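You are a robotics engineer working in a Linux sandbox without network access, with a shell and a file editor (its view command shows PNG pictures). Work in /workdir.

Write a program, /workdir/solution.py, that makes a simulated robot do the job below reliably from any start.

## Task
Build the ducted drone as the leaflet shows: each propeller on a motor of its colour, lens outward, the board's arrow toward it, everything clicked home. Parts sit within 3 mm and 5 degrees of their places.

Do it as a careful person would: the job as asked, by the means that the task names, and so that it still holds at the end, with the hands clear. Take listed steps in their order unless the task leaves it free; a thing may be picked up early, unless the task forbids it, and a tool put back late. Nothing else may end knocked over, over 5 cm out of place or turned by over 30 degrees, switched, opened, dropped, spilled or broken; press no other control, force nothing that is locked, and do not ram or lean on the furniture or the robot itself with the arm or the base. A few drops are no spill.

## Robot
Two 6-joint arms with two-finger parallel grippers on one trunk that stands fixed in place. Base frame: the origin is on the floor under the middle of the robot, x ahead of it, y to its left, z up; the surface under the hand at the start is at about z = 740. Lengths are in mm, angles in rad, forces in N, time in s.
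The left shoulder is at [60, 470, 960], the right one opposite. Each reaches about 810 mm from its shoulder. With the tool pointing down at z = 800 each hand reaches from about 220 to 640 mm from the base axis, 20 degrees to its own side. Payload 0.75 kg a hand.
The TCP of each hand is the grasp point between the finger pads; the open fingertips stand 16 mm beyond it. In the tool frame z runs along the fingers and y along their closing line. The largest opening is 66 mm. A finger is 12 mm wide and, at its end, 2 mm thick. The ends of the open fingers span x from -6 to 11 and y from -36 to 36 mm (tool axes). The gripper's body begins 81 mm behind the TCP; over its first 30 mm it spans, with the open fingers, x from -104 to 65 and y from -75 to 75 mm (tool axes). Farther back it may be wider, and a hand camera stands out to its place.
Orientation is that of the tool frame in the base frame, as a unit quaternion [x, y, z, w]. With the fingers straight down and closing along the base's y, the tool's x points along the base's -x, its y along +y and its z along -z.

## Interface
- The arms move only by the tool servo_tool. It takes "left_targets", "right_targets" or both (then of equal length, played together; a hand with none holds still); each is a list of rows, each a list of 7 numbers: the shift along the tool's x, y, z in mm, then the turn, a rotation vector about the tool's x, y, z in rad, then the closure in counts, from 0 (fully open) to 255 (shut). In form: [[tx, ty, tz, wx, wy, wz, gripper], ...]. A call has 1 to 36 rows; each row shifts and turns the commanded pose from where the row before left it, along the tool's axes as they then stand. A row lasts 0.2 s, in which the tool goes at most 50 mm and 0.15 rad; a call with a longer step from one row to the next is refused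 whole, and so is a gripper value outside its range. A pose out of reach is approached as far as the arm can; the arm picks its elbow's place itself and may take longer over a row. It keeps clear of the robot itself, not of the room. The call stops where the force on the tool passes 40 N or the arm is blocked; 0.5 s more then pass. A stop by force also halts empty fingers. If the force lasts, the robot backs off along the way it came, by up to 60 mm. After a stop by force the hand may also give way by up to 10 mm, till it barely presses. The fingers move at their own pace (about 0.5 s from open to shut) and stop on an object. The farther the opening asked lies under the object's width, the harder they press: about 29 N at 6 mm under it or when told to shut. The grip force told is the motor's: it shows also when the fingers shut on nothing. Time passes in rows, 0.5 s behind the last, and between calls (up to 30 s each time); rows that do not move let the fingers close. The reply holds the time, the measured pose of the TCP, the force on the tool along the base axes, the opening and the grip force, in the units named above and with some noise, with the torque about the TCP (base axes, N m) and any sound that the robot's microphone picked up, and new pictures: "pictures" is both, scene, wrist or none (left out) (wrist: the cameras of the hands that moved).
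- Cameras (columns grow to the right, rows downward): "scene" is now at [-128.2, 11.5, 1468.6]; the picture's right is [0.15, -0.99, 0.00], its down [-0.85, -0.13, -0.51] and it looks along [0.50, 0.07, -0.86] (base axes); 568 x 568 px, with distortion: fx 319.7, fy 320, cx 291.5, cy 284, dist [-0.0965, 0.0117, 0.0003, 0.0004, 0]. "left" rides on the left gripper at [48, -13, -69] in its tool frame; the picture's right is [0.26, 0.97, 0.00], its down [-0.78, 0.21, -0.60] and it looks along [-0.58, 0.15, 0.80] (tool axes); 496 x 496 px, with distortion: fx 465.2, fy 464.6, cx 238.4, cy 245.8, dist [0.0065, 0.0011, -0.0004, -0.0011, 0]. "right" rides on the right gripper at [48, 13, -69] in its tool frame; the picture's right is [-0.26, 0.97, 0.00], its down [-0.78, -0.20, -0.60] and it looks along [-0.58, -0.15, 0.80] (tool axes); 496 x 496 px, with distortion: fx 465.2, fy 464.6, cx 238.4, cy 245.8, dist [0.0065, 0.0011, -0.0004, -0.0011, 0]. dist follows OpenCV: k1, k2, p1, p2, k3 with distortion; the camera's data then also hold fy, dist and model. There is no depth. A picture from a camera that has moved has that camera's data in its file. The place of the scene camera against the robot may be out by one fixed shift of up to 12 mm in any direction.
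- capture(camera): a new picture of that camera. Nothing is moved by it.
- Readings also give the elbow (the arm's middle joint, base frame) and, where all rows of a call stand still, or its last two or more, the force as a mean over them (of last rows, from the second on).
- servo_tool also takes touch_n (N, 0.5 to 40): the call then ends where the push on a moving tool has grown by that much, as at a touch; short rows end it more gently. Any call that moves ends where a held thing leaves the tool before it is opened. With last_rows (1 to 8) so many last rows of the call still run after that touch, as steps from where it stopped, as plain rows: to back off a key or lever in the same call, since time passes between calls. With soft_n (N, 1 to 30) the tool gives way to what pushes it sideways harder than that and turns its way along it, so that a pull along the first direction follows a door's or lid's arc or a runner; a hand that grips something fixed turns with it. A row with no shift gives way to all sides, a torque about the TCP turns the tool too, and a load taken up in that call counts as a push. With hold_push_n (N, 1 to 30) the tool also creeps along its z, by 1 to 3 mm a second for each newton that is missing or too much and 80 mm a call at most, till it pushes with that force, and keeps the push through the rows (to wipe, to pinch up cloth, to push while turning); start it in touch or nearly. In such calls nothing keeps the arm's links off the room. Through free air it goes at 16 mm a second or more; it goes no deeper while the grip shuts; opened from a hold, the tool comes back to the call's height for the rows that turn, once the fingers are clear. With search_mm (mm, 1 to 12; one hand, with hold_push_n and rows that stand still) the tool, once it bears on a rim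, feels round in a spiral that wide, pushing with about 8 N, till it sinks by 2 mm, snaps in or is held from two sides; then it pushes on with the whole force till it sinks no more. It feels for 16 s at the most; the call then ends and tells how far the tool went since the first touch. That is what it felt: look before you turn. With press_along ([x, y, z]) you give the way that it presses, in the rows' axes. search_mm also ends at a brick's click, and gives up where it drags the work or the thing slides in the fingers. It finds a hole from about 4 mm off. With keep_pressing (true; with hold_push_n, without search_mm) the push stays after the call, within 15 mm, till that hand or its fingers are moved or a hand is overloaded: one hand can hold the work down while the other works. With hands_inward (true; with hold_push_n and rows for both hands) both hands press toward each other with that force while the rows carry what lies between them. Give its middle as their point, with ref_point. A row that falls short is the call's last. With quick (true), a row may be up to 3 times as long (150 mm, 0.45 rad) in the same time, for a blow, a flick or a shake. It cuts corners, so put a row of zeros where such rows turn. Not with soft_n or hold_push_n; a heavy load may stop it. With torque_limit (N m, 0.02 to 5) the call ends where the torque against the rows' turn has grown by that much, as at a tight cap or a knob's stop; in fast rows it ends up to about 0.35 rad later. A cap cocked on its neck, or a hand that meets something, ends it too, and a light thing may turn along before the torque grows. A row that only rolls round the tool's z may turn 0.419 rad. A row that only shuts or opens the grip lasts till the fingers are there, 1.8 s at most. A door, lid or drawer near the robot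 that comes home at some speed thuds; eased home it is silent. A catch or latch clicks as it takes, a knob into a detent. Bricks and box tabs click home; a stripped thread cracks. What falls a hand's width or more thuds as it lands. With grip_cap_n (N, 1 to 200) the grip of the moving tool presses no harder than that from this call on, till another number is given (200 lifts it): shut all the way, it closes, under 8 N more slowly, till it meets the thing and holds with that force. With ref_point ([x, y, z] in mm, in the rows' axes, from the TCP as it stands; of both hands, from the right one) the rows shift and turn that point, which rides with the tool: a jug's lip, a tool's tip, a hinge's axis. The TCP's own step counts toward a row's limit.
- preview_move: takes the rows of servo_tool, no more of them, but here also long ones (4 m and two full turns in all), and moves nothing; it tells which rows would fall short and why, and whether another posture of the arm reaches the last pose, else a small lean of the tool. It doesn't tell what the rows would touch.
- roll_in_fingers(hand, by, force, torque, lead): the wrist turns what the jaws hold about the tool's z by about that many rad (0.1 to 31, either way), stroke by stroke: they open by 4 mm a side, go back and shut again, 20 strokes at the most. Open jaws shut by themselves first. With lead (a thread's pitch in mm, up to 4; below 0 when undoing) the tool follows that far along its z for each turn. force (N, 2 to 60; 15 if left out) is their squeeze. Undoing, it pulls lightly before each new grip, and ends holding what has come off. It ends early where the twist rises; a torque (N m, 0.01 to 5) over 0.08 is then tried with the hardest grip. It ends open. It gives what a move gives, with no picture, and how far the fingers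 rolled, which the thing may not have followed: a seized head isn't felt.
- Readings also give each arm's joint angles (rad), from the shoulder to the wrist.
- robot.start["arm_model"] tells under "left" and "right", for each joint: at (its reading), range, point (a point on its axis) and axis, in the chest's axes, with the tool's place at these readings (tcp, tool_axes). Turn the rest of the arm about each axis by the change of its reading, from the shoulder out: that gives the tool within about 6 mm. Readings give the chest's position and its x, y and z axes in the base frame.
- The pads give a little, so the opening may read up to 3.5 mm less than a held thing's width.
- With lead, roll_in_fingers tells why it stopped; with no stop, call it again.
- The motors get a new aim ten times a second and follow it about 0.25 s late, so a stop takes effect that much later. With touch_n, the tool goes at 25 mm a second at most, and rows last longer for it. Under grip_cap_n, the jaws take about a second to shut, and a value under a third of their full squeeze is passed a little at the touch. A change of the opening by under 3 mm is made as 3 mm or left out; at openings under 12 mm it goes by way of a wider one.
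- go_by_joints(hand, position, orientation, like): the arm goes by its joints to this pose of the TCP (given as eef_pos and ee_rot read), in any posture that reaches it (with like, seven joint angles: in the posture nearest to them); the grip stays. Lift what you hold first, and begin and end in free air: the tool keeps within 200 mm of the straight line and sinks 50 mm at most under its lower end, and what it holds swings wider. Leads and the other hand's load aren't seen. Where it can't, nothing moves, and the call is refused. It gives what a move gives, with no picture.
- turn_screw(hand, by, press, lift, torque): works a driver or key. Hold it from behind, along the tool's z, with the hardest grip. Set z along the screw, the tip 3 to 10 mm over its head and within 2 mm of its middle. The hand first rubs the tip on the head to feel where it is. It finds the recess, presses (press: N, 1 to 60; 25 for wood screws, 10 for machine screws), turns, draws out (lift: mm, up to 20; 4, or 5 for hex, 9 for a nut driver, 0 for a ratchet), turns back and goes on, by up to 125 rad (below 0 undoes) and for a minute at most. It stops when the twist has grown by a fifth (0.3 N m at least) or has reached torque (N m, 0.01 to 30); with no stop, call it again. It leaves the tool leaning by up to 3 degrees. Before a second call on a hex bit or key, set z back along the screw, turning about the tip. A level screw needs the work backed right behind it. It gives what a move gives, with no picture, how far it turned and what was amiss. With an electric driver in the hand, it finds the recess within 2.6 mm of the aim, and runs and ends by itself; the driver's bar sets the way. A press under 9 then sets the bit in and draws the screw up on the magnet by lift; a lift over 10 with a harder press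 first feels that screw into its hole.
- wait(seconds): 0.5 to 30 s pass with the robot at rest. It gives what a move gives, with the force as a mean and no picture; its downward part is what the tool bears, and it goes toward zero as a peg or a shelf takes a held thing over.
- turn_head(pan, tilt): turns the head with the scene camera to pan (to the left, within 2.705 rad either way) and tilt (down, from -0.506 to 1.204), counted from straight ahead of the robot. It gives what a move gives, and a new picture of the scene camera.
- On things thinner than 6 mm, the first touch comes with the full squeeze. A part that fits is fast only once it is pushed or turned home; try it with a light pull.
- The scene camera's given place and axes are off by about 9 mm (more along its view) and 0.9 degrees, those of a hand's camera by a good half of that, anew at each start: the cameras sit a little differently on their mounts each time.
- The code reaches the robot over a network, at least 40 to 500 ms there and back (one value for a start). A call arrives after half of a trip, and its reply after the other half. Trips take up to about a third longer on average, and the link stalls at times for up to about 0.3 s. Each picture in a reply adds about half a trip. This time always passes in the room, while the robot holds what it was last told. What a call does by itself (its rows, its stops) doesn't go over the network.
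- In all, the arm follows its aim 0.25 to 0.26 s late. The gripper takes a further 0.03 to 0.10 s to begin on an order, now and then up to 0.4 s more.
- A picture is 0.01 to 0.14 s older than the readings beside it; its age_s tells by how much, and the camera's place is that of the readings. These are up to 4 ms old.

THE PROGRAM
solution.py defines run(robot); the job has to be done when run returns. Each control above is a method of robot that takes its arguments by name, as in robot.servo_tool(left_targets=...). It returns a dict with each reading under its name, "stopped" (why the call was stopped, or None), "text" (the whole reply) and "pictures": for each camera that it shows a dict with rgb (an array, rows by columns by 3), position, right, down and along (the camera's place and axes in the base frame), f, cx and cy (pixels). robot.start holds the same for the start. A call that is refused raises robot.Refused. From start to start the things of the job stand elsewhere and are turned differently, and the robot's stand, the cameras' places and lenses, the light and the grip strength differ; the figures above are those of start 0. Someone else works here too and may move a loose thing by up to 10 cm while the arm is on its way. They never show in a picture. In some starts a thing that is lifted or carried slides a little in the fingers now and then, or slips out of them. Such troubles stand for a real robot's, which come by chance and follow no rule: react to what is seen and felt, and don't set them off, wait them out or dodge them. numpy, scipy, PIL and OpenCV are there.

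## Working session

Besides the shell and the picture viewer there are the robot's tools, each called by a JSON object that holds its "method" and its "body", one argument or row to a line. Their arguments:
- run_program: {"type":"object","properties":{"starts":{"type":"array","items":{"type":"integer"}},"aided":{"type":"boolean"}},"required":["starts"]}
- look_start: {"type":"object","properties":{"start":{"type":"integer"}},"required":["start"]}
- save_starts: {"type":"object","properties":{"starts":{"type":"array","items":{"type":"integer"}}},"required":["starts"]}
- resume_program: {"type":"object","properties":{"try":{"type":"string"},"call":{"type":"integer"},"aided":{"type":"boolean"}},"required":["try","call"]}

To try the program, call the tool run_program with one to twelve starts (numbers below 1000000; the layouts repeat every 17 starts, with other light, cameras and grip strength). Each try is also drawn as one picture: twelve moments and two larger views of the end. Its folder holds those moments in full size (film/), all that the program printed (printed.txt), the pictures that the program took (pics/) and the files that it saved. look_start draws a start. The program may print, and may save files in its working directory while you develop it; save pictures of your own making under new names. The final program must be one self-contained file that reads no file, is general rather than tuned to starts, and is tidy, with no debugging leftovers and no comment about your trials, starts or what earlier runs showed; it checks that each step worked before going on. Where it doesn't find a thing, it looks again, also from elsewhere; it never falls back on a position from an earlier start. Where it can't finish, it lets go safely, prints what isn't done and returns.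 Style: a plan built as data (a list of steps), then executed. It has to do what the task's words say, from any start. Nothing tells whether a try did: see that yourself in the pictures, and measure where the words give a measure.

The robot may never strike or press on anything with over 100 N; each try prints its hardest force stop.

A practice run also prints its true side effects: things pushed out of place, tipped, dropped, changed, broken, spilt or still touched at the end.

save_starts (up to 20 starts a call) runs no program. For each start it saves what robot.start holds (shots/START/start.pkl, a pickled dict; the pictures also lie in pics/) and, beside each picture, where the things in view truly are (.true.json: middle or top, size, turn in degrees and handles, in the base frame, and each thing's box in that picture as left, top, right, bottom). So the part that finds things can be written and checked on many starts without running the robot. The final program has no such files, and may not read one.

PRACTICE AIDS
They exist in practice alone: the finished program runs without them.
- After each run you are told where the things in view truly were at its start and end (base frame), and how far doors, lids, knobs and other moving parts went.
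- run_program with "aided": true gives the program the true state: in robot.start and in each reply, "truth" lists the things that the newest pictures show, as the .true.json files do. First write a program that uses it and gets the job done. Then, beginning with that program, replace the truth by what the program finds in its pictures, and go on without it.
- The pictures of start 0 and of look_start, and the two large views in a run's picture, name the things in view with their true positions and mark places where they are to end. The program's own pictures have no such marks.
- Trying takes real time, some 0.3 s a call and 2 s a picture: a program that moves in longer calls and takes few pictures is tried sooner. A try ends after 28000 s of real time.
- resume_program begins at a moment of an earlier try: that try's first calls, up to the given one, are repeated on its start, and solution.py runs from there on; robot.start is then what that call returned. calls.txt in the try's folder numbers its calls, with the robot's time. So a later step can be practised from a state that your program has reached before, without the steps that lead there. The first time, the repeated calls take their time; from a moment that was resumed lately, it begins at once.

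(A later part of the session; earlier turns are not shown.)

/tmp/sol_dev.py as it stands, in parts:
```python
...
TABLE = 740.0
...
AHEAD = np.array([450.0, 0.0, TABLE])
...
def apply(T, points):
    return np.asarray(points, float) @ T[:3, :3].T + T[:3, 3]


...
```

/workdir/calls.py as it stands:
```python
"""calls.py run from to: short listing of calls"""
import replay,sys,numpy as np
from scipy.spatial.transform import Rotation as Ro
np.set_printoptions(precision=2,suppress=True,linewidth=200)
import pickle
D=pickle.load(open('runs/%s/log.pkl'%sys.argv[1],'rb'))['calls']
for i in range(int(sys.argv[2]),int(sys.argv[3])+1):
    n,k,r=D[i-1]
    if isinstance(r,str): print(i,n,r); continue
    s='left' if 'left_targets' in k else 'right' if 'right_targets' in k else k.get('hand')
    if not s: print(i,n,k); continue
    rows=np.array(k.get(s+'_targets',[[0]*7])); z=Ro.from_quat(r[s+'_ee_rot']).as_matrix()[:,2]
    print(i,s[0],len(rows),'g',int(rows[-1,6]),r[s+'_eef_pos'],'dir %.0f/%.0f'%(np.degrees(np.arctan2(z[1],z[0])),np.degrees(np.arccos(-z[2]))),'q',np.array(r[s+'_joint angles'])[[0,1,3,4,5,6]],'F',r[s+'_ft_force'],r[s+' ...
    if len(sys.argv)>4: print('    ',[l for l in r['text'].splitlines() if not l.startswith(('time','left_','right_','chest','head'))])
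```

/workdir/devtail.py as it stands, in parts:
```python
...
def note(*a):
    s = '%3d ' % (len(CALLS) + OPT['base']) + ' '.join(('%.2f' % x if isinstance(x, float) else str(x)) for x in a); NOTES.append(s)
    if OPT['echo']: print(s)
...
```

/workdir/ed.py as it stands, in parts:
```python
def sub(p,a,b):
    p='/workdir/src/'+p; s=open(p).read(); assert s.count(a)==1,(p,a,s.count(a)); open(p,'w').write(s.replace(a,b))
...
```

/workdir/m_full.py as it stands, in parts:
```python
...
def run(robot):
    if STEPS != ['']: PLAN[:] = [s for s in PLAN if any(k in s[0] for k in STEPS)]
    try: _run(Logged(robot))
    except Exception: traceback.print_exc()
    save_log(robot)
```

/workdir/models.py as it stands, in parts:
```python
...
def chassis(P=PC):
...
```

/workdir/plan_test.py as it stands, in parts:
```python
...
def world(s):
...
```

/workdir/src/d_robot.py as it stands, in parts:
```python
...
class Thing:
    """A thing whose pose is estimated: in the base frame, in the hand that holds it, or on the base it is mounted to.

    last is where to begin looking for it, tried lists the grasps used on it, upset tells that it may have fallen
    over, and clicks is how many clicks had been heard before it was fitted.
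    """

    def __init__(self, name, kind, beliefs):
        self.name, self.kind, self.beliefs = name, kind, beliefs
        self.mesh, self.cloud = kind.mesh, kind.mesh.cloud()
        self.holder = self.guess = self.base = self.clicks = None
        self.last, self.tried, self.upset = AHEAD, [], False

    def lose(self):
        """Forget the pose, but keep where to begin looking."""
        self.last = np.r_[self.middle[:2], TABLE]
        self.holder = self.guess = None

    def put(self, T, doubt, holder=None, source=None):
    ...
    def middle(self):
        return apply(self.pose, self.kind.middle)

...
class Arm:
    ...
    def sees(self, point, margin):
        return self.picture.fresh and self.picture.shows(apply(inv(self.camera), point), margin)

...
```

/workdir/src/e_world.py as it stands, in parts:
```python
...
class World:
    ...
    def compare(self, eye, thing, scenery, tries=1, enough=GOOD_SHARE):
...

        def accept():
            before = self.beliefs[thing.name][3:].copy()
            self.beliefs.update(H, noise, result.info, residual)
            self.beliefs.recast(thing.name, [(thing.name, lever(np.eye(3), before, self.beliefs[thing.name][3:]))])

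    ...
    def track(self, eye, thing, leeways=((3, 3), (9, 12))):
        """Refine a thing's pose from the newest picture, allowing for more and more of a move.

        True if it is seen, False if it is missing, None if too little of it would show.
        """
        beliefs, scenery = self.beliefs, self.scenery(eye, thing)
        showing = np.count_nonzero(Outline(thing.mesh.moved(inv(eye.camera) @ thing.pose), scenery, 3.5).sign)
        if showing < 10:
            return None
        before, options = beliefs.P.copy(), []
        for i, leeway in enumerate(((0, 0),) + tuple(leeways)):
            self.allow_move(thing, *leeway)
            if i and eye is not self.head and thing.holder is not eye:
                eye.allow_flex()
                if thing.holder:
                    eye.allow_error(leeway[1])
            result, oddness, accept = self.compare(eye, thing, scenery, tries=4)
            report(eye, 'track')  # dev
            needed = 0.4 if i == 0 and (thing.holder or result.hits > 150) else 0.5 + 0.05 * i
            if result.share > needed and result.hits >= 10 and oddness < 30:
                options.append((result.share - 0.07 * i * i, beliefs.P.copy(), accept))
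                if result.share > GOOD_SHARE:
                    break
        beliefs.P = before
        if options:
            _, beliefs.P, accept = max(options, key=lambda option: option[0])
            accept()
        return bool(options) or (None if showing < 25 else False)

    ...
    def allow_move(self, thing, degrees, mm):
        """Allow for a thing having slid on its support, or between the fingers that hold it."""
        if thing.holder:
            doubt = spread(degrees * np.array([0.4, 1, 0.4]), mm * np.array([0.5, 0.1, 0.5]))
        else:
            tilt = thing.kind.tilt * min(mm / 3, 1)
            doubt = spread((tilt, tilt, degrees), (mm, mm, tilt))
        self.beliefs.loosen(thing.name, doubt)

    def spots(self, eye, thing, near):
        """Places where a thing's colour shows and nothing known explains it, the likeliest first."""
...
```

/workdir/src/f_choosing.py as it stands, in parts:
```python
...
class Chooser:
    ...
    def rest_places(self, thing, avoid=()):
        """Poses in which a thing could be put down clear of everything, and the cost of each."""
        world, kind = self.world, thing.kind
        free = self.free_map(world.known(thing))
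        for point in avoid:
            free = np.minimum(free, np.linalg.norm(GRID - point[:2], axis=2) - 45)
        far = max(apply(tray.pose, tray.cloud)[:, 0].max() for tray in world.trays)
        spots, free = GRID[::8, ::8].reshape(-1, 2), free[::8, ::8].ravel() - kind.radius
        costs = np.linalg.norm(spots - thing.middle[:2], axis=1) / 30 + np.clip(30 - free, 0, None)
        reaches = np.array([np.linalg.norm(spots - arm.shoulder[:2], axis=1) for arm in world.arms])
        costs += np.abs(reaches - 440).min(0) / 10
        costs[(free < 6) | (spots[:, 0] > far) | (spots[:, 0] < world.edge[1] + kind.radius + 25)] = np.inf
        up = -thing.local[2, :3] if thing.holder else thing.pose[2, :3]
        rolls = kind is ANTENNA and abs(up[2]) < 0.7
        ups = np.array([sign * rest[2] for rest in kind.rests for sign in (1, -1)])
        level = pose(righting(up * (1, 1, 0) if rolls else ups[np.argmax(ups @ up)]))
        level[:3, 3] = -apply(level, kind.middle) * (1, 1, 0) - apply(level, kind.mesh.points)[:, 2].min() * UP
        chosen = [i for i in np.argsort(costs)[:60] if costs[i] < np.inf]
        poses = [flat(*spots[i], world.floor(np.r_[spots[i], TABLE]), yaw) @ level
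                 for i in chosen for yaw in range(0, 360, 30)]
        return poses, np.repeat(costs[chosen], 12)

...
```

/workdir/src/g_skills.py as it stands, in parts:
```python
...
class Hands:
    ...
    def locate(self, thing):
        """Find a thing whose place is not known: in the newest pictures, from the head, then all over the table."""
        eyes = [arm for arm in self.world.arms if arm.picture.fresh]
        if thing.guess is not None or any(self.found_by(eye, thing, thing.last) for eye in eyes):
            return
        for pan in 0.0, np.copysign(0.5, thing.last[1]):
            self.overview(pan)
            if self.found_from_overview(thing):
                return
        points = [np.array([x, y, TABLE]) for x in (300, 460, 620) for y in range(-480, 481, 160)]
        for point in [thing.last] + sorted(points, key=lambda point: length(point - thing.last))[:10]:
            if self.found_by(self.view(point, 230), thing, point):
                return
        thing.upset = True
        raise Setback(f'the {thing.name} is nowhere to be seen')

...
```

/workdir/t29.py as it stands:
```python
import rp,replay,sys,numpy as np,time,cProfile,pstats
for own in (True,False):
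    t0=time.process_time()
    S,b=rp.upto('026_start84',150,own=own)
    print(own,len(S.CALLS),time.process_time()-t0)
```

View /workdir/v/m.png

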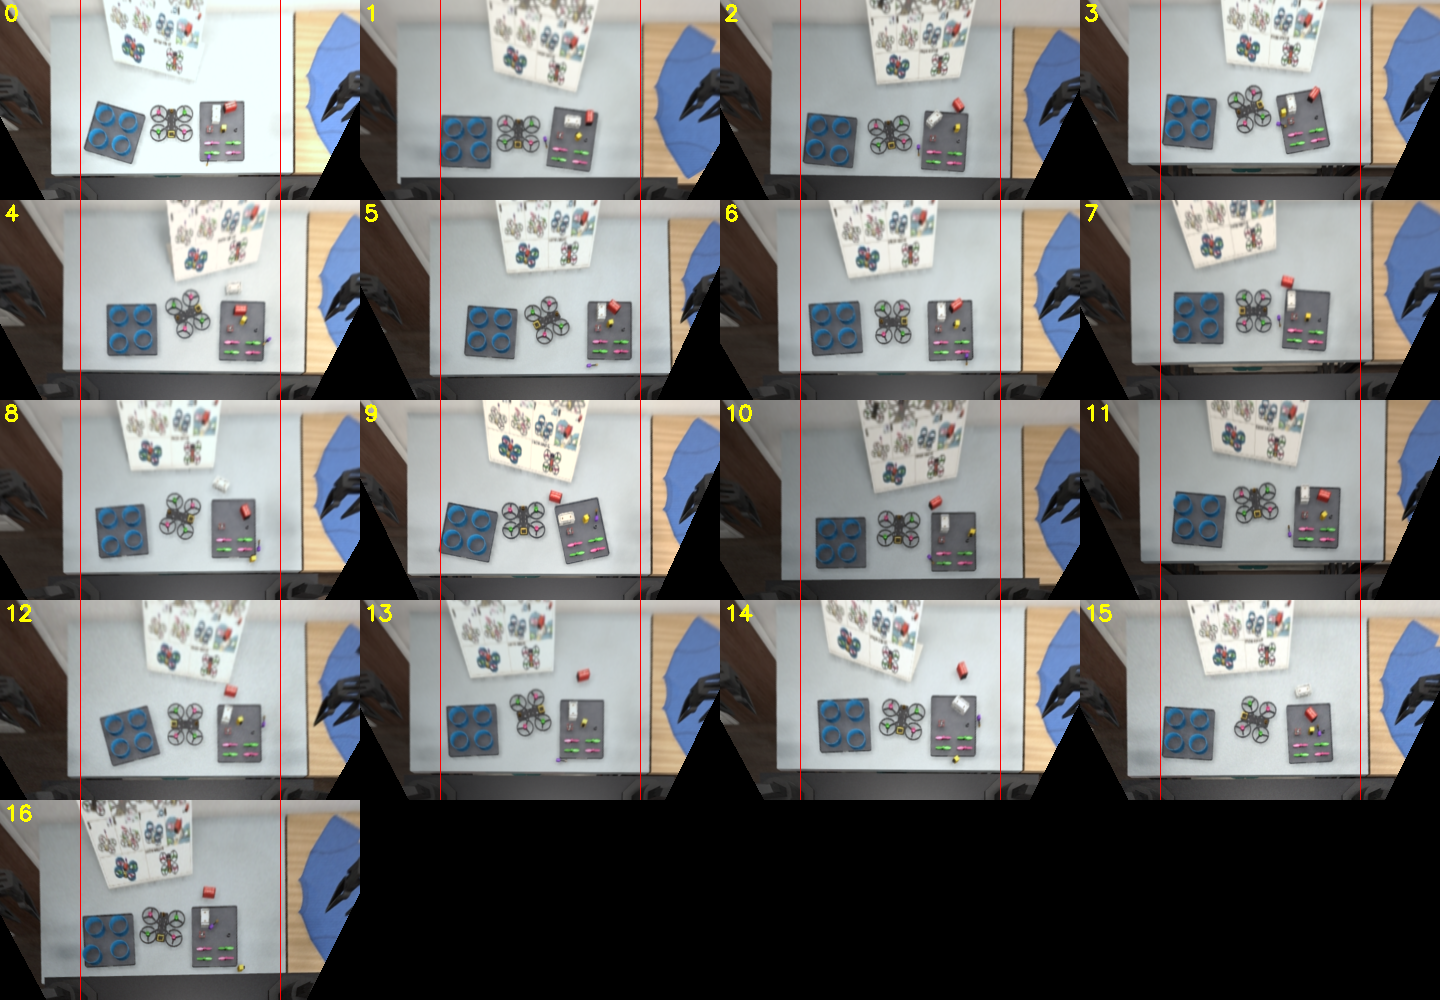

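```bash
cd /workdir && awk '$1>=192 && $1<=245' runs/027_start94/notes.txt | grep -v "trim\|option\|turn\|print\|fingers" | grep "duct 1\|SETB\|chassis\|went\|TEXT\|ASTR" | cut -c1-150 | sed 's/  */ /g' | head -64; python calls.py 027_start94 198 207 | cut -c1-120
```

```text
192 grip duct 1 gap 2.20 off [ 0.1 0.61 -0.22 1.24 -0.07 1.43]
194 track left duct 1 share 0.82 hits 97 odd 3.4 blur 9/3 [-1.18 1.31 -0.12 0.1 -1.55 -0.53] (506.5 400.3 787.2) yaw 1.0 tilt 1.9
195 track left duct 1 share 0.59 hits 65 odd 5.6 blur 0/0 [-0.54 0.34 0.64 -0.19 -0.27 -0.08] (332.1 -65.5 794.5) yaw -103.4 tilt 0.9
195 track left duct 1 share 0.59 hits 65 odd 0.9 blur 11/3 [-0.91 0.52 0.77 -0.07 -0.28 0.28] (332.2 -65.8 794.2) yaw -103.4 tilt 1.3
195 track left duct 1 share 0.59 hits 73 odd 8.7 blur 40/21 [-19.36 2.09 -1.51 0.05 4.49 3.78] (330.1 -75.2 794.7) yaw -100.4 tilt 19.2
195 track left chassis share 0.87 hits 231 odd 3.0 blur 10/1 [-0.5 0.27 0.01 -0.03 2.72 1.79] (356.7 6.2 740.6) yaw -162.9 tilt 0.5
196 track left duct 1 share 0.67 hits 72 odd 3.3 blur 0/0 [-0.63 0.34 0.31 -0.11 0.03 -0.09] (332.2 -67.4 773.2) yaw -103.1 tilt 1.4
196 track left duct 1 share 0.68 hits 74 odd 0.4 blur 10/3 [-0.84 0.46 0.21 -0.09 0.1 -0.16] (332.2 -67.5 773.3) yaw -102.9 tilt 1.6
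196 track left duct 1 share 0.69 hits 75 odd 0.6 blur 39/21 [-0.86 0.28 1.61 -0.37 1.26 -2.85] (332.2 -66.9 776.2) yaw -104.2 tilt 2.1
196 track left chassis share 0.93 hits 206 odd 0.9 blur 3/1 [-0.14 0.11 0.02 -0.16 0.31 0.27] (357.1 8.8 740.5) yaw -162.8 tilt 0.2
196 went to 28.00 [ 0.7 -0.5 -0.19 1.03 1.36 25.68] [ 2.3 -2.4 2.9]
197 track left duct 1 share 0.57 hits 64 odd 1.3 blur 0/0 [-0.24 0.15 0.23 -0.1 -0.04 -0.11] (330.9 -65.0 765.6) yaw -103.2 tilt 0.5
197 track left duct 1 share 0.58 hits 65 odd 0.2 blur 10/3 [-0.33 0.37 0.32 -0.04 0.01 -0.13] (331.0 -65.1 765.7) yaw -103.1 tilt 0.8
197 track left duct 1 share 0.66 hits 84 odd 11.7 blur 39/21 [-12.46 7.08 0.53 1.64 3.7 0.45] (332.6 -71.4 767.6) yaw -99.8 tilt 13.9
197 track left chassis share 0.94 hits 179 odd 0.2 blur 7/1 [-0.06 0.19 0.06 -0.03 -0.01 -0.02] (357.3 9.1 740.5) yaw -162.8 tilt 0.2
197 went to 0.00 [ 0.19 -0.03 -0.33 -0.67 -0.49 18.08] [ 1.8 -4.1 2.3]
198 track left duct 1 share 0.36 hits 40 odd 0.8 blur 0/0 [-0.04 0.14 0.15 -0.13 -0.04 -0.02] (331.0 -65.0 760.5) yaw -102.9 tilt 0.3
198 track left duct 1 share 0.42 hits 47 odd 1.0 blur 10/3 [-0.54 0.62 0.44 -0.28 0.38 0.89] (330.7 -65.9 760.0) yaw -102.8 tilt 0.9
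198 track left duct 1 share 0.53 hits 65 odd 8.0 blur 39/21 [-13.81 4.61 -0. 0.41 4.48 2.26] (330.5 -72.9 761.6) yaw -100.2 tilt 14.1
198 SETBACK the duct 1 is not where it was 
203 track left duct 1 share 0.55 hits 60 odd 1.1 blur 0/0 [-0.13 0.22 0.18 -0.13 0.02 -0.01] (331.5 -65.6 795.6) yaw -117.9 tilt 0.6
203 track left duct 1 share 0.57 hits 63 odd 0.5 blur 10/3 [ 0.08 0.52 0.23 -0.24 0.11 0.12] (331.4 -65.7 795.6) yaw -117.7 tilt 0.9
203 track left duct 1 share 0.65 hits 82 odd 8.4 blur 38/21 [-14.06 -0.35 -2.28 0.85 1.24 9.11] (327.7 -73.8 789.1) yaw -115.6 tilt 13.7
203 track left chassis share 0.96 hits 282 odd 0.2 blur 7/1 [-0.21 0. -0.02 0.01 -0.07 -0. ] (357.3 9.2 740.5) yaw -162.8 tilt 0.2
204 track left duct 1 share 0.74 hits 82 odd 1.8 blur 0/0 [-0.33 0.31 0.22 -0.02 0.05 -0.21] (332.2 -68.3 775.9) yaw -117.9 tilt 1.0
204 track left chassis share 0.90 hits 287 odd 0.2 blur 3/1 [-0.08 0.07 0.09 0.08 0.05 0.08] (357.4 9.0 740.5) yaw -162.9 tilt 0.1
204 went to 28.00 [ 0.53 -0.28 -0.06 1.69 1.82 28.38] [ 1.4 -2.2 2.5]
205 track left duct 1 share 0.37 hits 41 odd 0.6 blur 0/0 [ 0.1 0.08 0.14 -0.11 0.09 -0.04] (329.6 -62.9 760.8) yaw -117.9 tilt 0.7
205 track left duct 1 share 0.44 hits 47 odd 1.0 blur 10/3 [ 1.09 0.79 0.63 -0.3 0.1 0.88] (329.4 -63.1 760.0) yaw -117.9 tilt 1.6
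205 track left duct 1 share 0.65 hits 89 odd 8.8 blur 39/21 [-11.51 6.05 2.86 0.29 5.67 -1.54] (328.4 -69.3 765.4) yaw -117.0 tilt 12.5
205 track left chassis share 0.89 hits 247 odd 0.8 blur 8/1 [ 0.14 0.3 0.16 -0.3 0.15 -0.07] (357.1 9.2 740.7) yaw -162.8 tilt 0.3
205 went to 0.00 [ 5.68 -11.09 1.46 4.27 -0.7 17.78] [-6.6 12.5 1.8]
205 SETBACK the left arm cannot reach 
211 track left duct 1 share 0.29 hits 30 odd 4.2 blur 0/0 [ 0.3 -0.57 0.89 0.59 -0.13 0.8 ] (332.0 -64.9 796.1) yaw 90.9 tilt 0.4
211 track left duct 1 share 0.58 hits 62 odd 5.6 blur 10/3 [ 0.15 -1.42 0.39 1.32 -1.68 -0.59] (331.5 -66.8 796.6) yaw 91.1 tilt 1.0
211 track left duct 1 share 0.60 hits 64 odd 0.8 blur 37/17 [ 0.04 -1.62 -0.01 1.44 -1.89 -0.29] (331.5 -66.9 796.3) yaw 91.4 tilt 1.3
211 track left chassis share 0.66 hits 192 odd 0.8 blur 11/3 [ 0.12 -0.02 0.37 -1.45 0.61 0.13] (358.6 9.8 740.9) yaw -163.2 tilt 0.2
211 track left chassis share 0.67 hits 195 odd 0.2 blur 22/17 [ 0.12 -0.03 0.38 -1.46 0.59 0.18] (358.6 9.8 740.8) yaw -163.2 tilt 0.2
211 track left chassis share 0.67 hits 195 odd 0.1 blur 70/55 [ 0.18 -0.03 0.36 -1.43 0.58 0.18] (358.6 9.8 740.8) yaw -163.2 tilt 0.2
212 track left duct 1 share 0.68 hits 80 odd 3.1 blur 0/0 [-0.32 -0.64 -0.55 0.23 0.17 -0.67] (331.5 -67.2 774.3) yaw 92.3 tilt 1.3
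212 track left duct 1 share 0.67 hits 81 odd 0.9 blur 8/1 [ 0.14 -0.56 -0.15 0.33 0.12 -0.94] (331.3 -67.5 774.5) yaw 91.9 tilt 1.2
212 track left duct 1 share 0.83 hits 96 odd 0.3 blur 33/15 [-3.11 -1.82 -0.5 -0.05 1.02 -1.18] (331.8 -66.0 775.1) yaw 92.2 tilt 3.6
212 track left chassis share 0.63 hits 164 odd 0.9 blur 4/1 [-0.05 0.17 0.03 0.18 0.28 0.42] (357.2 9.6 740.2) yaw -162.9 tilt 0.2
212 track left chassis share 0.62 hits 163 odd 0.2 blur 22/7 [-0.05 0.17 0.04 0.18 0.26 0.48] (357.2 9.6 740.2) yaw -162.9 tilt 0.2
212 track left chassis share 0.62 hits 161 odd 0.2 blur 80/55 [-0.09 0.18 0.05 0.16 0.29 0.4 ] (357.2 9.6 740.3) yaw -162.9 tilt 0.2
212 went to 28.00 [-1.24 0.03 0.18 -1.74 -0.32 26.84] [-2.3 2.6 0.7]
214 track left duct 1 share 0.75 hits 88 odd 2.8 blur 0/0 [ 0.05 1.2 0.5 0.38 0.37 -0.81] (331.7 -66.2 771.9) yaw 92.5 tilt 0.3
214 track left chassis share 0.61 hits 153 odd 1.2 blur 0/0 [ 0.07 -0.17 0.02 -0.3 -0.1 -0.21] (357.7 9.1 740.7) yaw -163.0 tilt 0.1
214 track left chassis share 0.62 hits 156 odd 0.2 blur 23/7 [-0.02 -0.17 0.05 -0.34 -0.05 -0.32] (357.8 9.1 740.9) yaw -163.0 tilt 0.1
214 track left chassis share 0.64 hits 165 odd 0.1 blur 81/55 [-0.03 -0.16 0.06 -0.35 -0.04 -0.36] (357.8 9.1 740.9) yaw -163.0 tilt 0.1
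218 track left duct 1 share 0.72 hits 76 odd 0.6 blur 0/0 [ 0.04 -0.08 -0.14 0.11 0.07 -0.16] (331.9 -67.7 773.6) yaw 91.8 tilt 0.4
218 track left duct 1 share 0.72 hits 76 odd 0.2 blur 8/1 [-0.3 -0.31 -0.29 0.08 0.18 -0.34] (331.9 -67.6 773.8) yaw 91.9 tilt 0.1
218 track left duct 1 share 0.82 hits 71 odd 9.1 blur 33/15 [-12.06 7.03 0.78 -0.76 -2.9 -1.14] (331.3 -68.4 773.8) yaw 94.6 tilt 13.4
218 track left chassis share 0.63 hits 156 odd 0.3 blur 0/0 [ 0.1 0.05 0.06 -0.13 0.12 -0.14] (357.5 9.2 740.7) yaw -163.0 tilt 0.1
218 track left chassis share 0.49 hits 147 odd 3.3 blur 23/7 [-0.29 -0.48 0.93 -2.14 0.66 2.01] (359.7 10.8 739.2) yaw -163.9 tilt 0.4
218 track left chassis share 0.61 hits 156 odd 0.1 blur 81/55 [ 0.04 0.1 0.1 -0.17 0.16 -0.26] (357.5 9.2 740.9) yaw -163.0 tilt 0.2
219 track left duct 1 share 0.61 hits 62 odd 0.9 blur 0/0 [ 0.09 -0.05 -0.12 0.1 0.13 -0.04] (330.5 -63.6 764.7) yaw 92.0 tilt 0.8
219 track left duct 1 share 0.79 hits 84 odd 0.8 blur 8/1 [ 1.49 0.72 0.27 -0.21 0.39 1.02] (330.8 -63.2 763.8) yaw 91.7 tilt 1.7
219 track left chassis share 0.73 hits 148 odd 0.0 blur 7/1 [-0.01 -0.01 0.04 -0.01 -0.19 -0.08] (357.5 9.0 740.5) yaw -163.0 tilt 0.0
219 went to 0.00 [ 1.41 0.81 -0.33 2.77 0.44 16.3 ] [-3.5 6.6 2.4]
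220 track left duct 1 share 0.51 hits 49 odd 31.1 blur 0/0 [ 0.4 1.1 -0.06 -0.46 -1.17 -0.57] (335.5 -66.9 753.1) yaw 92.3 tilt 1.2
220 track left duct 1 share 0.84 hits 70 odd 6.5 blur 10/1 [-3.61 0.74 -0.26 -0.09 -2.16 -0.06] (335.3 -66.7 752.2) yaw 93.0 tilt 3.1
220 track left chassis share 0.43 hits 130 odd 3.7 blur 8/1 [-0.03 -0.18 0.7 -1.46 0.65 1.16] (358.9 10.3 740.0) yaw -163.6 tilt 0.2
220 track left chassis share 0.55 hits 125 odd 0.1 blur 27/13 [ 0.09 -0.02 -0.06 0.17 0.04 -0.1 ] (357.3 9.1 740.6) yaw -162.9 tilt 0.1
198 l 5 g 255 [290.6, -54.5, 792.3] dir 122/1 q [ 1.16  1.03  0.79  0.    1.35 -0.86] F [-6.1, 13.0, 2.3] 2.2 
199 r 1 g 171 [294.9, -497.2, 1006.2] dir 15/2 q [-0.13 -0.41  2.16  0.01  1.36 -0.17] F [-2.0, 0.9, -0.5] 21.6 
200 r 3 g 171 [294.9, -497.2, 1006.3] dir 15/2 q [-0.13 -0.41  2.16  0.01  1.36 -0.17] F [-0.6, 0.3, -1.8] 21.6 
201 l 1 g 255 [290.8, -55.0, 792.2] dir 122/1 q [ 1.16  1.03  0.79  0.    1.35 -0.86] F [-3.7, 8.4, 2.5] 2.2 
202 l 9 g 255 [291.3, -55.5, 826.9] dir 133/1 q [ 1.15  0.98  0.75  0.01  1.43 -0.86] F [0.7, -0.8, -3.9] 2.2 
203 l 12 g 255 [296.3, -45.8, 827.1] dir 92/2 q [ 1.15  0.95  0.82 -0.01  1.4  -1.13] F [-0.1, 0.0, 2.9] 2.2 
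204 l 7 g 255 [297.1, -48.0, 807.1] dir 101/1 q [ 1.14  0.97  0.84 -0.01  1.34 -1.13] F [1.4, -2.2, 2.5] 2.2 
205 l 5 g 255 [295.0, -43.3, 792.7] dir 112/2 q [ 1.14  0.99  0.85 -0.    1.33 -1.13] F [-6.6, 12.5, 1.8] 2.2 
206 r 1 g 171 [295.2, -497.3, 1006.5] dir 15/2 q [-0.13 -0.41  2.16  0.01  1.36 -0.17] F [-0.3, 0.1, 0.0] 21.6 
207 r 3 g 171 [295.1, -497.3, 1006.5] dir 15/2 q [-0.13 -0.41  2.16  0.01  1.36 -0.17] F [-0.9, -0.4, -0.2] 21.6 
```

```bash
cd /workdir && awk '$1>=335' runs/027_start99/notes.txt | grep "SETB\|went\|TEXT\|ASTR\|grip\|print\|STEP\|taking\|prepare\|pressed" | cut -c1-150 | sed 's/  */ /g' | head -64
```

```text
337 went to 15.20 [ 0.66 -0.47 -0.29 1.79 2.51 15.16] [ 0.3 -0.7 1.9]
338 went to 0.00 [ 0.3 -0.05 -0.21 0.21 -0.15 6.41] [-2.8 -3.8 5.4]
339 went to 0.00 [ 0.81 -0.65 -0.43 0.52 -0.03 7.54] [-4. -7.9 4.5]
340 went to 0.00 [ 0.6 -1.06 -1.03 3.11 0.38 7.74] [-3.6 -7.1 0.9]
342 went to 15.20 [ 0.6 -0.42 -0.44 1.01 2.09 9.91] [ 2.2 7.3 -3.8]
351 went to 0.00 [ 0.08 -0.22 -0.37 0.01 -0.31 8. ] [0.2 0.3 3.9]
352 went to 0.00 [ 0.96 -0.38 -0.1 1.44 3.29 8.42] [-2.2 -4.9 2. ]
354 went to 15.20 [ 0.89 -0.63 -0.22 0.09 3.04 15.17] [-0.6 0.6 1.7]
361 went to 0.00 [ 0.13 -0.49 0.2 -1.52 -0.01 7.23] [-1.6 -2.1 4.8]
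362 went to 0.00 [ 0.63 -0.56 0.18 -1.41 0.14 8.43] [-5.1 -8.8 4.5]
363 went to 0.00 [ 0.76 -0.56 -0.18 3.12 6.09 8.42] [-3.9 -7. 1.7]
365 went to 15.20 [ 0.71 -0.49 -0.53 0.78 2.71 15.23] [ 3.3 7.9 -3.9]
370 went to 0.00 [ 0.37 -0.01 -0.02 -0.89 -0.02 8.47] [-3.1 -2.5 5.9]
371 went to 0.00 [ 1.03 -0.53 -0.46 4.95 2.54 8.48] [-3.2 -7.2 1.6]
373 went to 15.20 [ 0.38 -0.09 -0.37 0.74 0.22 11.39] [-3.2 -7.2 0.2]
383 went to 0.00 [-0.07 0.23 0.34 -0.83 -0.32 6.97] [-3.1 -4.9 4.7]
384 went to 0.00 [ 0.95 -1. -0.25 6.01 5.05 8.63] [-1.6 -3.8 4.5]
386 went to 15.20 [ 0.61 -0.75 -0.78 1.97 1.42 14.6 ] [ 2.6 7.6 -2.8]
387 went to 0.00 [ 0.22 -0.23 -0.01 -0.17 1.64 8.45] [-1.2 0.9 6. ]
388 went to 0.00 [ 0.33 -0.25 0.03 0.22 1.99 8.48] [-5. -5.7 7.8]
389 went to 0.00 [ 0.73 -0.55 -0.18 1.47 2.41 8.26] [-1.1 1. 7.5]
395 SETBACK the battery does not go into its seat 
399 taking battery 2.37 right
400 print True 0.161 1.00
401 print True 0.168 1.00
405 grip battery gap 29.00 off [-0.3 0.49 -0.03 0.34 1.04 -0.37]
409 went to 15.20 [ 0.65 -0.39 -0.06 -0.67 1.88 12.12] [-5.6 -9.8 -0.5]
415 went to 0.00 [-0.16 -0.66 0.13 0.42 -0.08 7.03] [0.2 1.3 1.9]
416 went to 0.00 [-0.04 -0.4 0.47 0.5 0.04 5.24] [ -5.8 -10.7 2.4]
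417 went to 0.00 [ 0.44 -0.43 0.19 0.61 0.13 4.96] [-0.5 -2.3 8.9]
418 pressed 11 [372.37 13.59 780.92] [-1.8 -4.1 11.9] 29.00
419 TEXT heard: snap
419 pressed 17 [371.93 13.36 777.27] [11.4 14.4 18.7] 29.00
422 STEP clear the hands time 1194
```

```bash
cd /workdir && cat t15.py t24.py | head -50; python t24.py 027_start94 "duct 1" 195,197,198,205,211,220 v/m.png 2>&1 | tail -3
```

```text
import rp,replay,sys,numpy as np,cv2
name,key=sys.argv[1],sys.argv[2]; calls=list(map(int,sys.argv[3].split(','))); half=int(sys.argv[4]) if len(sys.argv)>4 else 110
ims=[];lab=[]
def hook(S,i):
    if i in calls:
        b=S.OPT['b']; w=b.world; t=w.things[key]
        arm=t.holder or max(w.arms,key=lambda a:a.picture.fresh)
        if t.guess is None: return
        ims.append(rp.overlay(S,arm,[t.mesh.moved(t.pose),w.chassis.mesh.moved(w.chassis.pose)],t.middle,half,600)); lab.append(str(i))
        if t.holder: print(i,'held',np.round(S.twist(t.local@arm.grasp.tip,np.zeros(3))*S.DEG,2))
S,b=rp.upto(name,max(calls)+1,hook=hook,own=len(sys.argv)<6)
replay.sheet(ims,2 if len(ims)<5 else 3,600 if len(ims)<5 else 430,lab)
import rp,replay,sys,numpy as np
name,key,calls=sys.argv[1],sys.argv[2],list(map(int,sys.argv[3].split(',')))
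S,b=rp.upto(name,max(calls)+1,draw=True)
E=[]
for c in calls: E+=[e for e in S.DRAW if e[0]==c and key in e[1]][:1]
replay.sheet(replay.drawn(E,crop=False),2,600,out=sys.argv[4])
198 Setback on the way to fit duct 1: the duct 1 is not where it was
205 Setback on the way to fit duct 1: the left arm cannot reach
```

View /workdir/v/m.png

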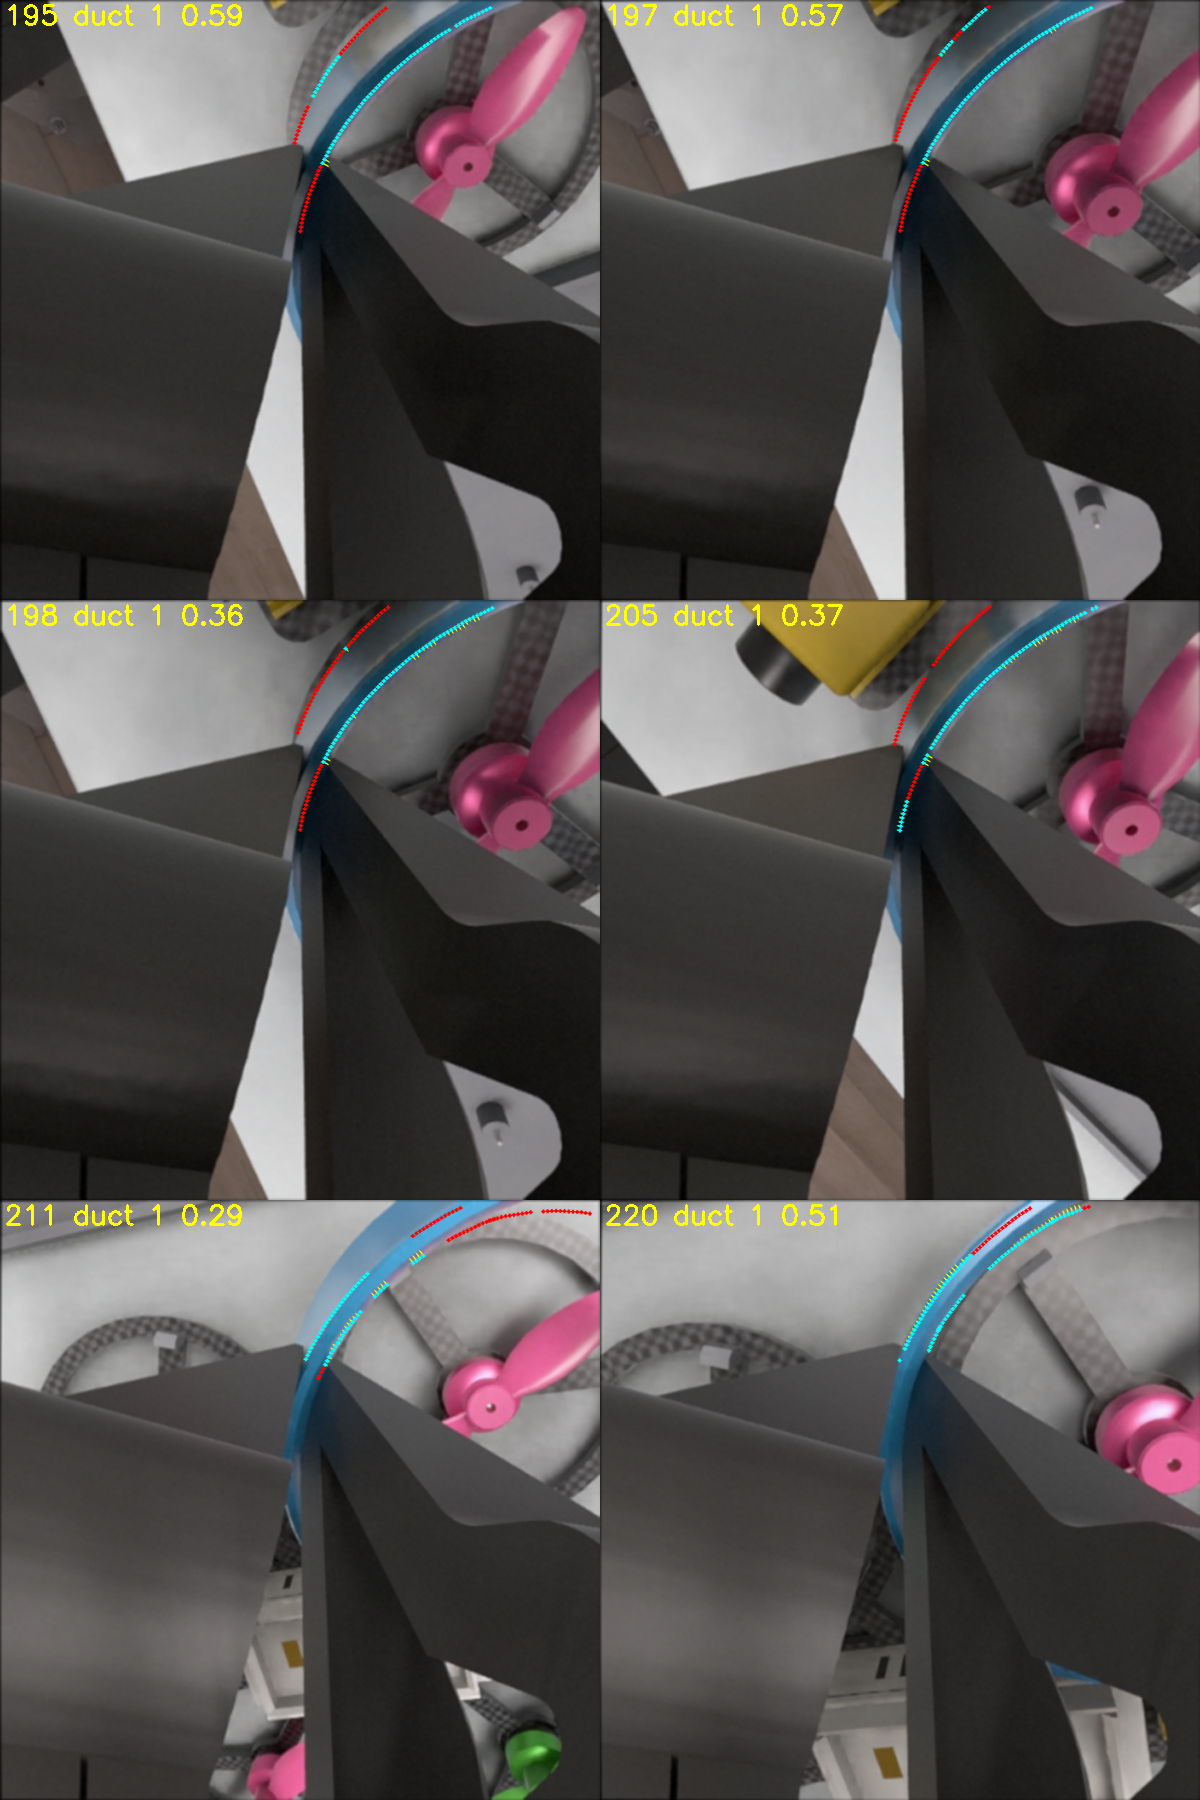

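```bash
cd /workdir && python t15.py 027_start99 battery 338,351,361,387,415,417 200 2>&1 | tail -8; awk '$1>=330 && $1<=353' runs/027_start99/notes.txt | grep "grip\|track" | grep -v "fingers" | cut -c1-150 | sed 's/  */ /g' | head -30;  python calls.py 027_start99 337 342 | cut -c1-120
```

```text
338 held [ 0.31  0.87  0.08  1.22 -0.08 -1.66]
351 held [ 0.27  0.95  0.08  1.31 -0.08 -1.76]
361 held [ 0.27  0.97  0.09  1.32 -0.07 -1.78]
387 held [ 0.26  0.99  0.1   1.34 -0.07 -1.8 ]
395 Setback on the way to fit the battery: the battery does not go into its seat
415 held [ 0.07 -0.58  0.06 -0.32 -0.09  0.31]
417 held [ 0.05 -0.57  0.05 -0.32 -0.08  0.3 ]
330 track right battery share 1.00 hits 143 odd 1.6 blur 5/1 [ 0.1 -0.2 -0.1 0.07 0.35 -0.64] (710.7 -296.5 741.3) yaw 21.4 tilt 0.3
332 track right battery share 1.00 hits 141 odd 0.4 blur 0/0 [ 0.03 -0.07 -0.02 -0.09 0.09 -0.16] (710.9 -296.5 740.9) yaw 21.4 tilt 0.3
333 grip battery gap 29.00 off [-0.26 -0.24 -0. -0.77 0.2 0.89]
335 track right battery share 0.92 hits 122 odd 0.2 blur 10/11 [-0.05 -0.01 0.03 -0.06 0.3 -0.24] (702.5 -297.9 765.8) yaw 21.4 tilt 2.0
336 track right battery share 0.82 hits 133 odd 3.4 blur 0/0 [ 0.63 -0.29 -0.2 -0.17 -0.21 -0.63] (362.0 -0.9 802.1) yaw 18.2 tilt 0.3
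336 track right chassis share 0.88 hits 294 odd 4.2 blur 6/3 [-0.89 0.4 0.13 0.2 0.09 1.03] (363.4 -2.4 739.8) yaw -160.8 tilt 1.0
337 track right battery share 0.82 hits 132 odd 1.9 blur 0/0 [ 0.28 0.15 0.05 -0.07 -0.01 -0.41] (363.0 0.5 781.4) yaw 18.9 tilt 1.0
337 track right chassis share 0.81 hits 258 odd 1.5 blur 4/1 [-0.31 0.04 0.09 0.55 0.09 0.33] (362.6 -2.2 740.1) yaw -160.9 tilt 0.4
338 track right battery share 0.89 hits 136 odd 1.0 blur 0/0 [ 0.14 0.05 0.02 -0.06 0.02 -0.28] (362.7 -2.0 772.5) yaw 18.7 tilt 0.4
338 track right chassis share 0.86 hits 213 odd 1.5 blur 6/3 [-0.27 -0.33 0.05 0.84 0.07 0.6 ] (362.8 -1.8 740.0) yaw -161.2 tilt 0.3
339 track right battery share 0.81 hits 129 odd 0.9 blur 0/0 [ 0.13 0.06 -0. -0.06 0.01 -0.24] (365.3 1.7 773.8) yaw 18.5 tilt 1.2
339 track right chassis share 0.88 hits 230 odd 19.1 blur 6/3 [-0.16 -0.16 -0. 3.98 0.63 3.24] (365.1 1.8 740.1) yaw -161.2 tilt 0.2
340 track right battery share 0.87 hits 128 odd 0.7 blur 0/0 [ 0.13 0.07 0. -0.04 0. -0.21] (367.2 1.9 773.9) yaw 17.9 tilt 1.3
340 track right chassis share 0.83 hits 248 odd 6.5 blur 6/3 [-0.11 -0.05 -0.06 2.17 0.46 2.09] (364.8 0.7 740.1) yaw -161.1 tilt 0.2
342 track right battery share 0.83 hits 133 odd 0.4 blur 0/0 [ 0.09 0.11 0.02 -0.04 0.01 -0.12] (363.7 1.7 776.1) yaw 18.5 tilt 0.9
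342 track right chassis share 0.85 hits 215 odd 3.1 blur 0/0 [-0.05 -0.01 0.11 0.77 0.18 0.48] (363.7 -0.4 740.2) yaw -161.2 tilt 0.2
348 track right battery share 0.86 hits 130 odd 0.6 blur 0/0 [ 0.12 0.11 0.03 -0.03 0. -0.17] (364.7 0.9 777.8) yaw 18.7 tilt 0.8
348 track right chassis share 0.85 hits 244 odd 1.1 blur 0/0 [-0.05 -0.09 -0.07 0.25 0.08 0.37] (363.7 -0.6 740.1) yaw -161.2 tilt 0.2
350 track right battery share 0.87 hits 125 odd 0.5 blur 0/0 [ 0.11 0.11 0.04 -0.03 0.01 -0.15] (364.3 0.4 777.9) yaw 18.7 tilt 0.8
350 track right chassis share 0.84 hits 241 odd 0.3 blur 0/0 [-0.05 -0.07 -0.08 0.01 -0.04 0.08] (363.5 -0.8 740.0) yaw -161.2 tilt 0.2
351 track right battery share 0.88 hits 127 odd 0.4 blur 0/0 [ 0.09 0.06 0.02 -0.03 0.01 -0.15] (363.1 -1.1 773.9) yaw 18.5 tilt 0.3
351 track right chassis share 0.88 hits 265 odd 0.2 blur 6/3 [-0.08 -0.02 -0.09 0.05 -0.27 -0.12] (363.2 -0.8 739.9) yaw -161.2 tilt 0.2
352 track right battery share 0.83 hits 134 odd 0.2 blur 0/0 [ 0.07 -0.01 -0.01 -0.01 -0. -0.11] (364.2 5.7 774.7) yaw 18.7 tilt 1.1
352 track right chassis share 0.85 hits 224 odd 7.2 blur 6/3 [-0.1 0.01 0.06 2.96 0.13 1.15] (364.2 2.3 740.2) yaw -161.2 tilt 0.2
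337 r 7 g 255 [356.9, -0.0, 808.0] dir 22/35 q [ 1.15  0.67  1.57 -0.79  0.59  1.41] F [0.3, -0.7, 1.9] 29.0 
338 r 5 g 255 [356.9, -1.7, 799.1] dir 21/34 q [ 1.15  0.69  1.57 -0.8   0.58  1.43] F [-2.8, -3.8, 5.4] 29.0 
339 r 5 g 255 [359.5, 2.4, 800.3] dir 22/35 q [ 1.15  0.69  1.55 -0.81  0.58  1.45] F [-4.0, -7.9, 4.5] 29.0 
340 r 5 g 255 [363.4, 5.8, 800.5] dir 21/36 q [ 1.15  0.71  1.53 -0.82  0.6   1.45] F [-3.6, -7.1, 0.9] 29.0 
341 r 4 g 255 [364.1, 3.1, 803.3] dir 19/35 q [ 1.15  0.7   1.52 -0.81  0.62  1.45] F [-0.1, -0.4, -4.2] 29.0 
342 r 4 g 255 [361.2, 6.9, 802.8] dir 21/35 q [ 1.15  0.7   1.52 -0.79  0.6   1.42] F [2.2, 7.3, -3.8] 29.0 
```

View /workdir/v/m.png

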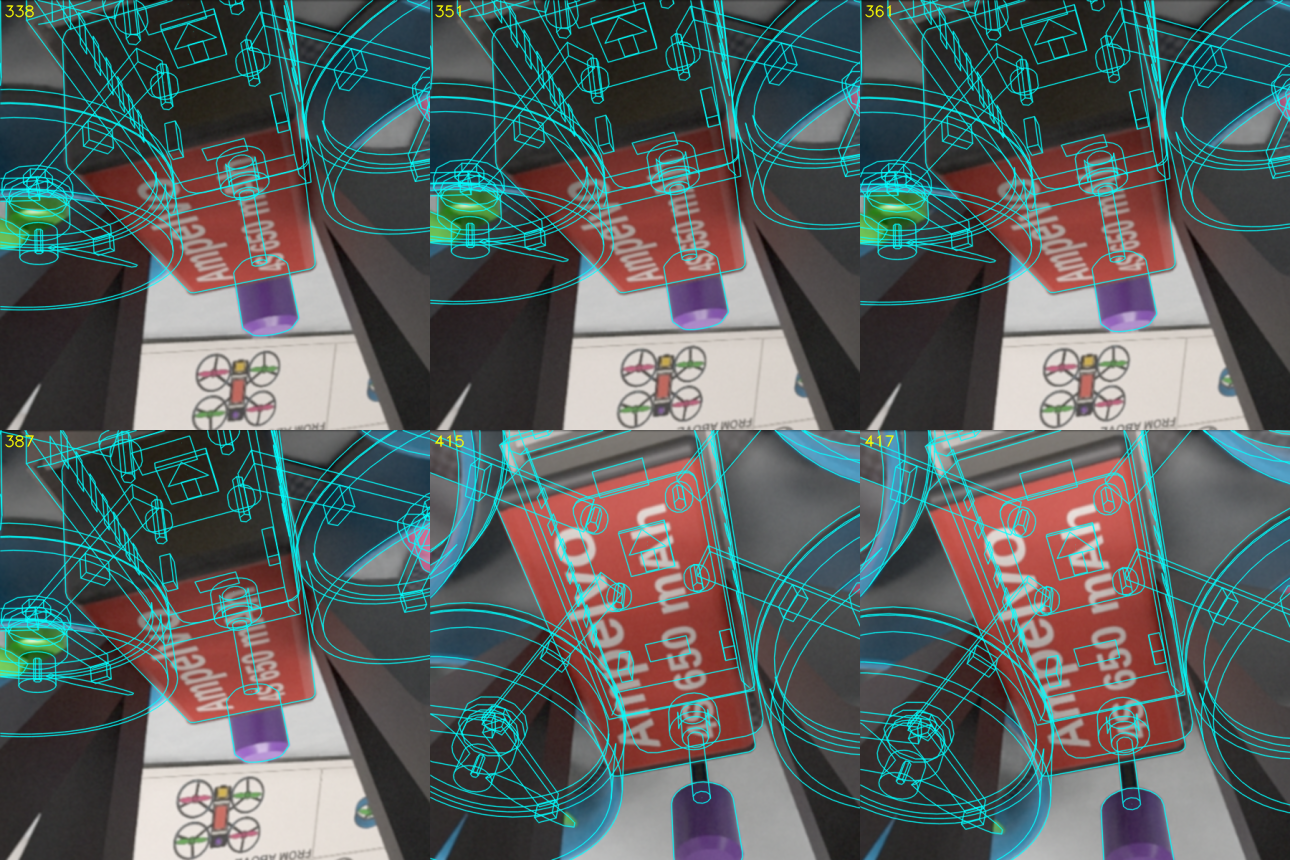

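```bash
cd /workdir && cat > e1.py <<'EOF'
from ed import *
sub('f_choosing.py',"""        far = max(apply(tray.pose, tray.cloud)[:, 0].max() for tray in world.trays)
""","""        x, y, _ = np.vstack([apply(tray.pose, tray.cloud) for tray in world.trays]).T
        low = np.array([world.edge[1] + 25, y.min() - 140]) + kind.radius
        high = x.max(), y.max() + 140 - kind.radius
""")
sub('f_choosing.py',"costs[(free < 6) | (spots[:, 0] > far) | (spots[:, 0] < world.edge[1] + kind.radius + 25)] = np.inf","costs[(free < 6) | ((spots < low) | (spots > high)).any(1)] = np.inf")
sub('f_choosing.py','"""Poses in which a thing could be put down clear of everything, and the cost of each."""','"""Poses round about the trays in which a thing could be put down clear of everything, and the cost of each."""')
sub('d_robot.py',"""    last is where to begin looking for it, tried lists the grasps used on it, upset tells that it may have fallen
    over, and clicks is how many clicks had been heard before it was fitted.
""","""    last is where to begin looking for it, confirmed tells that it was seen again since it was found, tried lists the
    grasps used on it, upset tells that it may have fallen over, and clicks is how many clicks had been heard before it
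    was fitted.
""")
sub('d_robot.py',"self.last, self.tried, self.upset = AHEAD, [], False","self.last, self.confirmed, self.tried, self.upset = AHEAD, False, [], False")
sub('d_robot.py',"""        self.last = np.r_[self.middle[:2], TABLE]
        self.holder = self.guess = None
""","""        if self.confirmed:
            self.last = np.r_[self.middle[:2], TABLE]
        self.holder, self.guess, self.confirmed = None, None, False
""")
sub('e_world.py',"""            needed = 0.4 if i == 0 and (thing.holder or result.hits > 150) else 0.5 + 0.05 * i
""","""            needed = 0.5 + 0.05 * i if i else 0.3 if thing.holder else 0.4 if result.hits > 150 else 0.5
""")
sub('e_world.py',"result.share - 0.07 * i * i, beliefs","result.share - 0.07 * i * i - 0.008 * oddness, beliefs")
sub('e_world.py',"""            accept()
        return bool(options)""","""            accept()
            thing.confirmed = True
        return bool(options)""")
sub('e_world.py',"np.array([0.4, 1, 0.4])","np.array([0.3, 1, 0.4])")
sub('g_skills.py',"eyes = [arm for arm in self.world.arms if arm.picture.fresh]","eyes = [arm for arm in self.world.arms if arm.sees(thing.last, -200)]")
EOF
python e1.py && cat >> devtail.py <<'EOF'
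def state_note():
    B = OPT['b'].world.beliefs
    for s in 'left', 'right': note('STATE', s, B[s + ' joints'] * 57.3, '+-', np.sqrt(np.diag(B.P))[B.slots[s + ' joints']] * 57.3)
    note('STATE chassis', OPT['b'].world.chassis.guess is not None and OPT['b'].world.chassis.middle)
EOF
sed -i 's/^    save_log(robot)$/    state_note(); save_log(robot)/' m_full.py && ./mk.sh "" && awk 'length>120 && !/# dev$/ {print FILENAME": "FNR}' src/*.py; python t29.py
```

```text
True 150 49.659833426999995
replay diverges at call 8 servo_tool servo_tool
False 7 11.582171169000006
```

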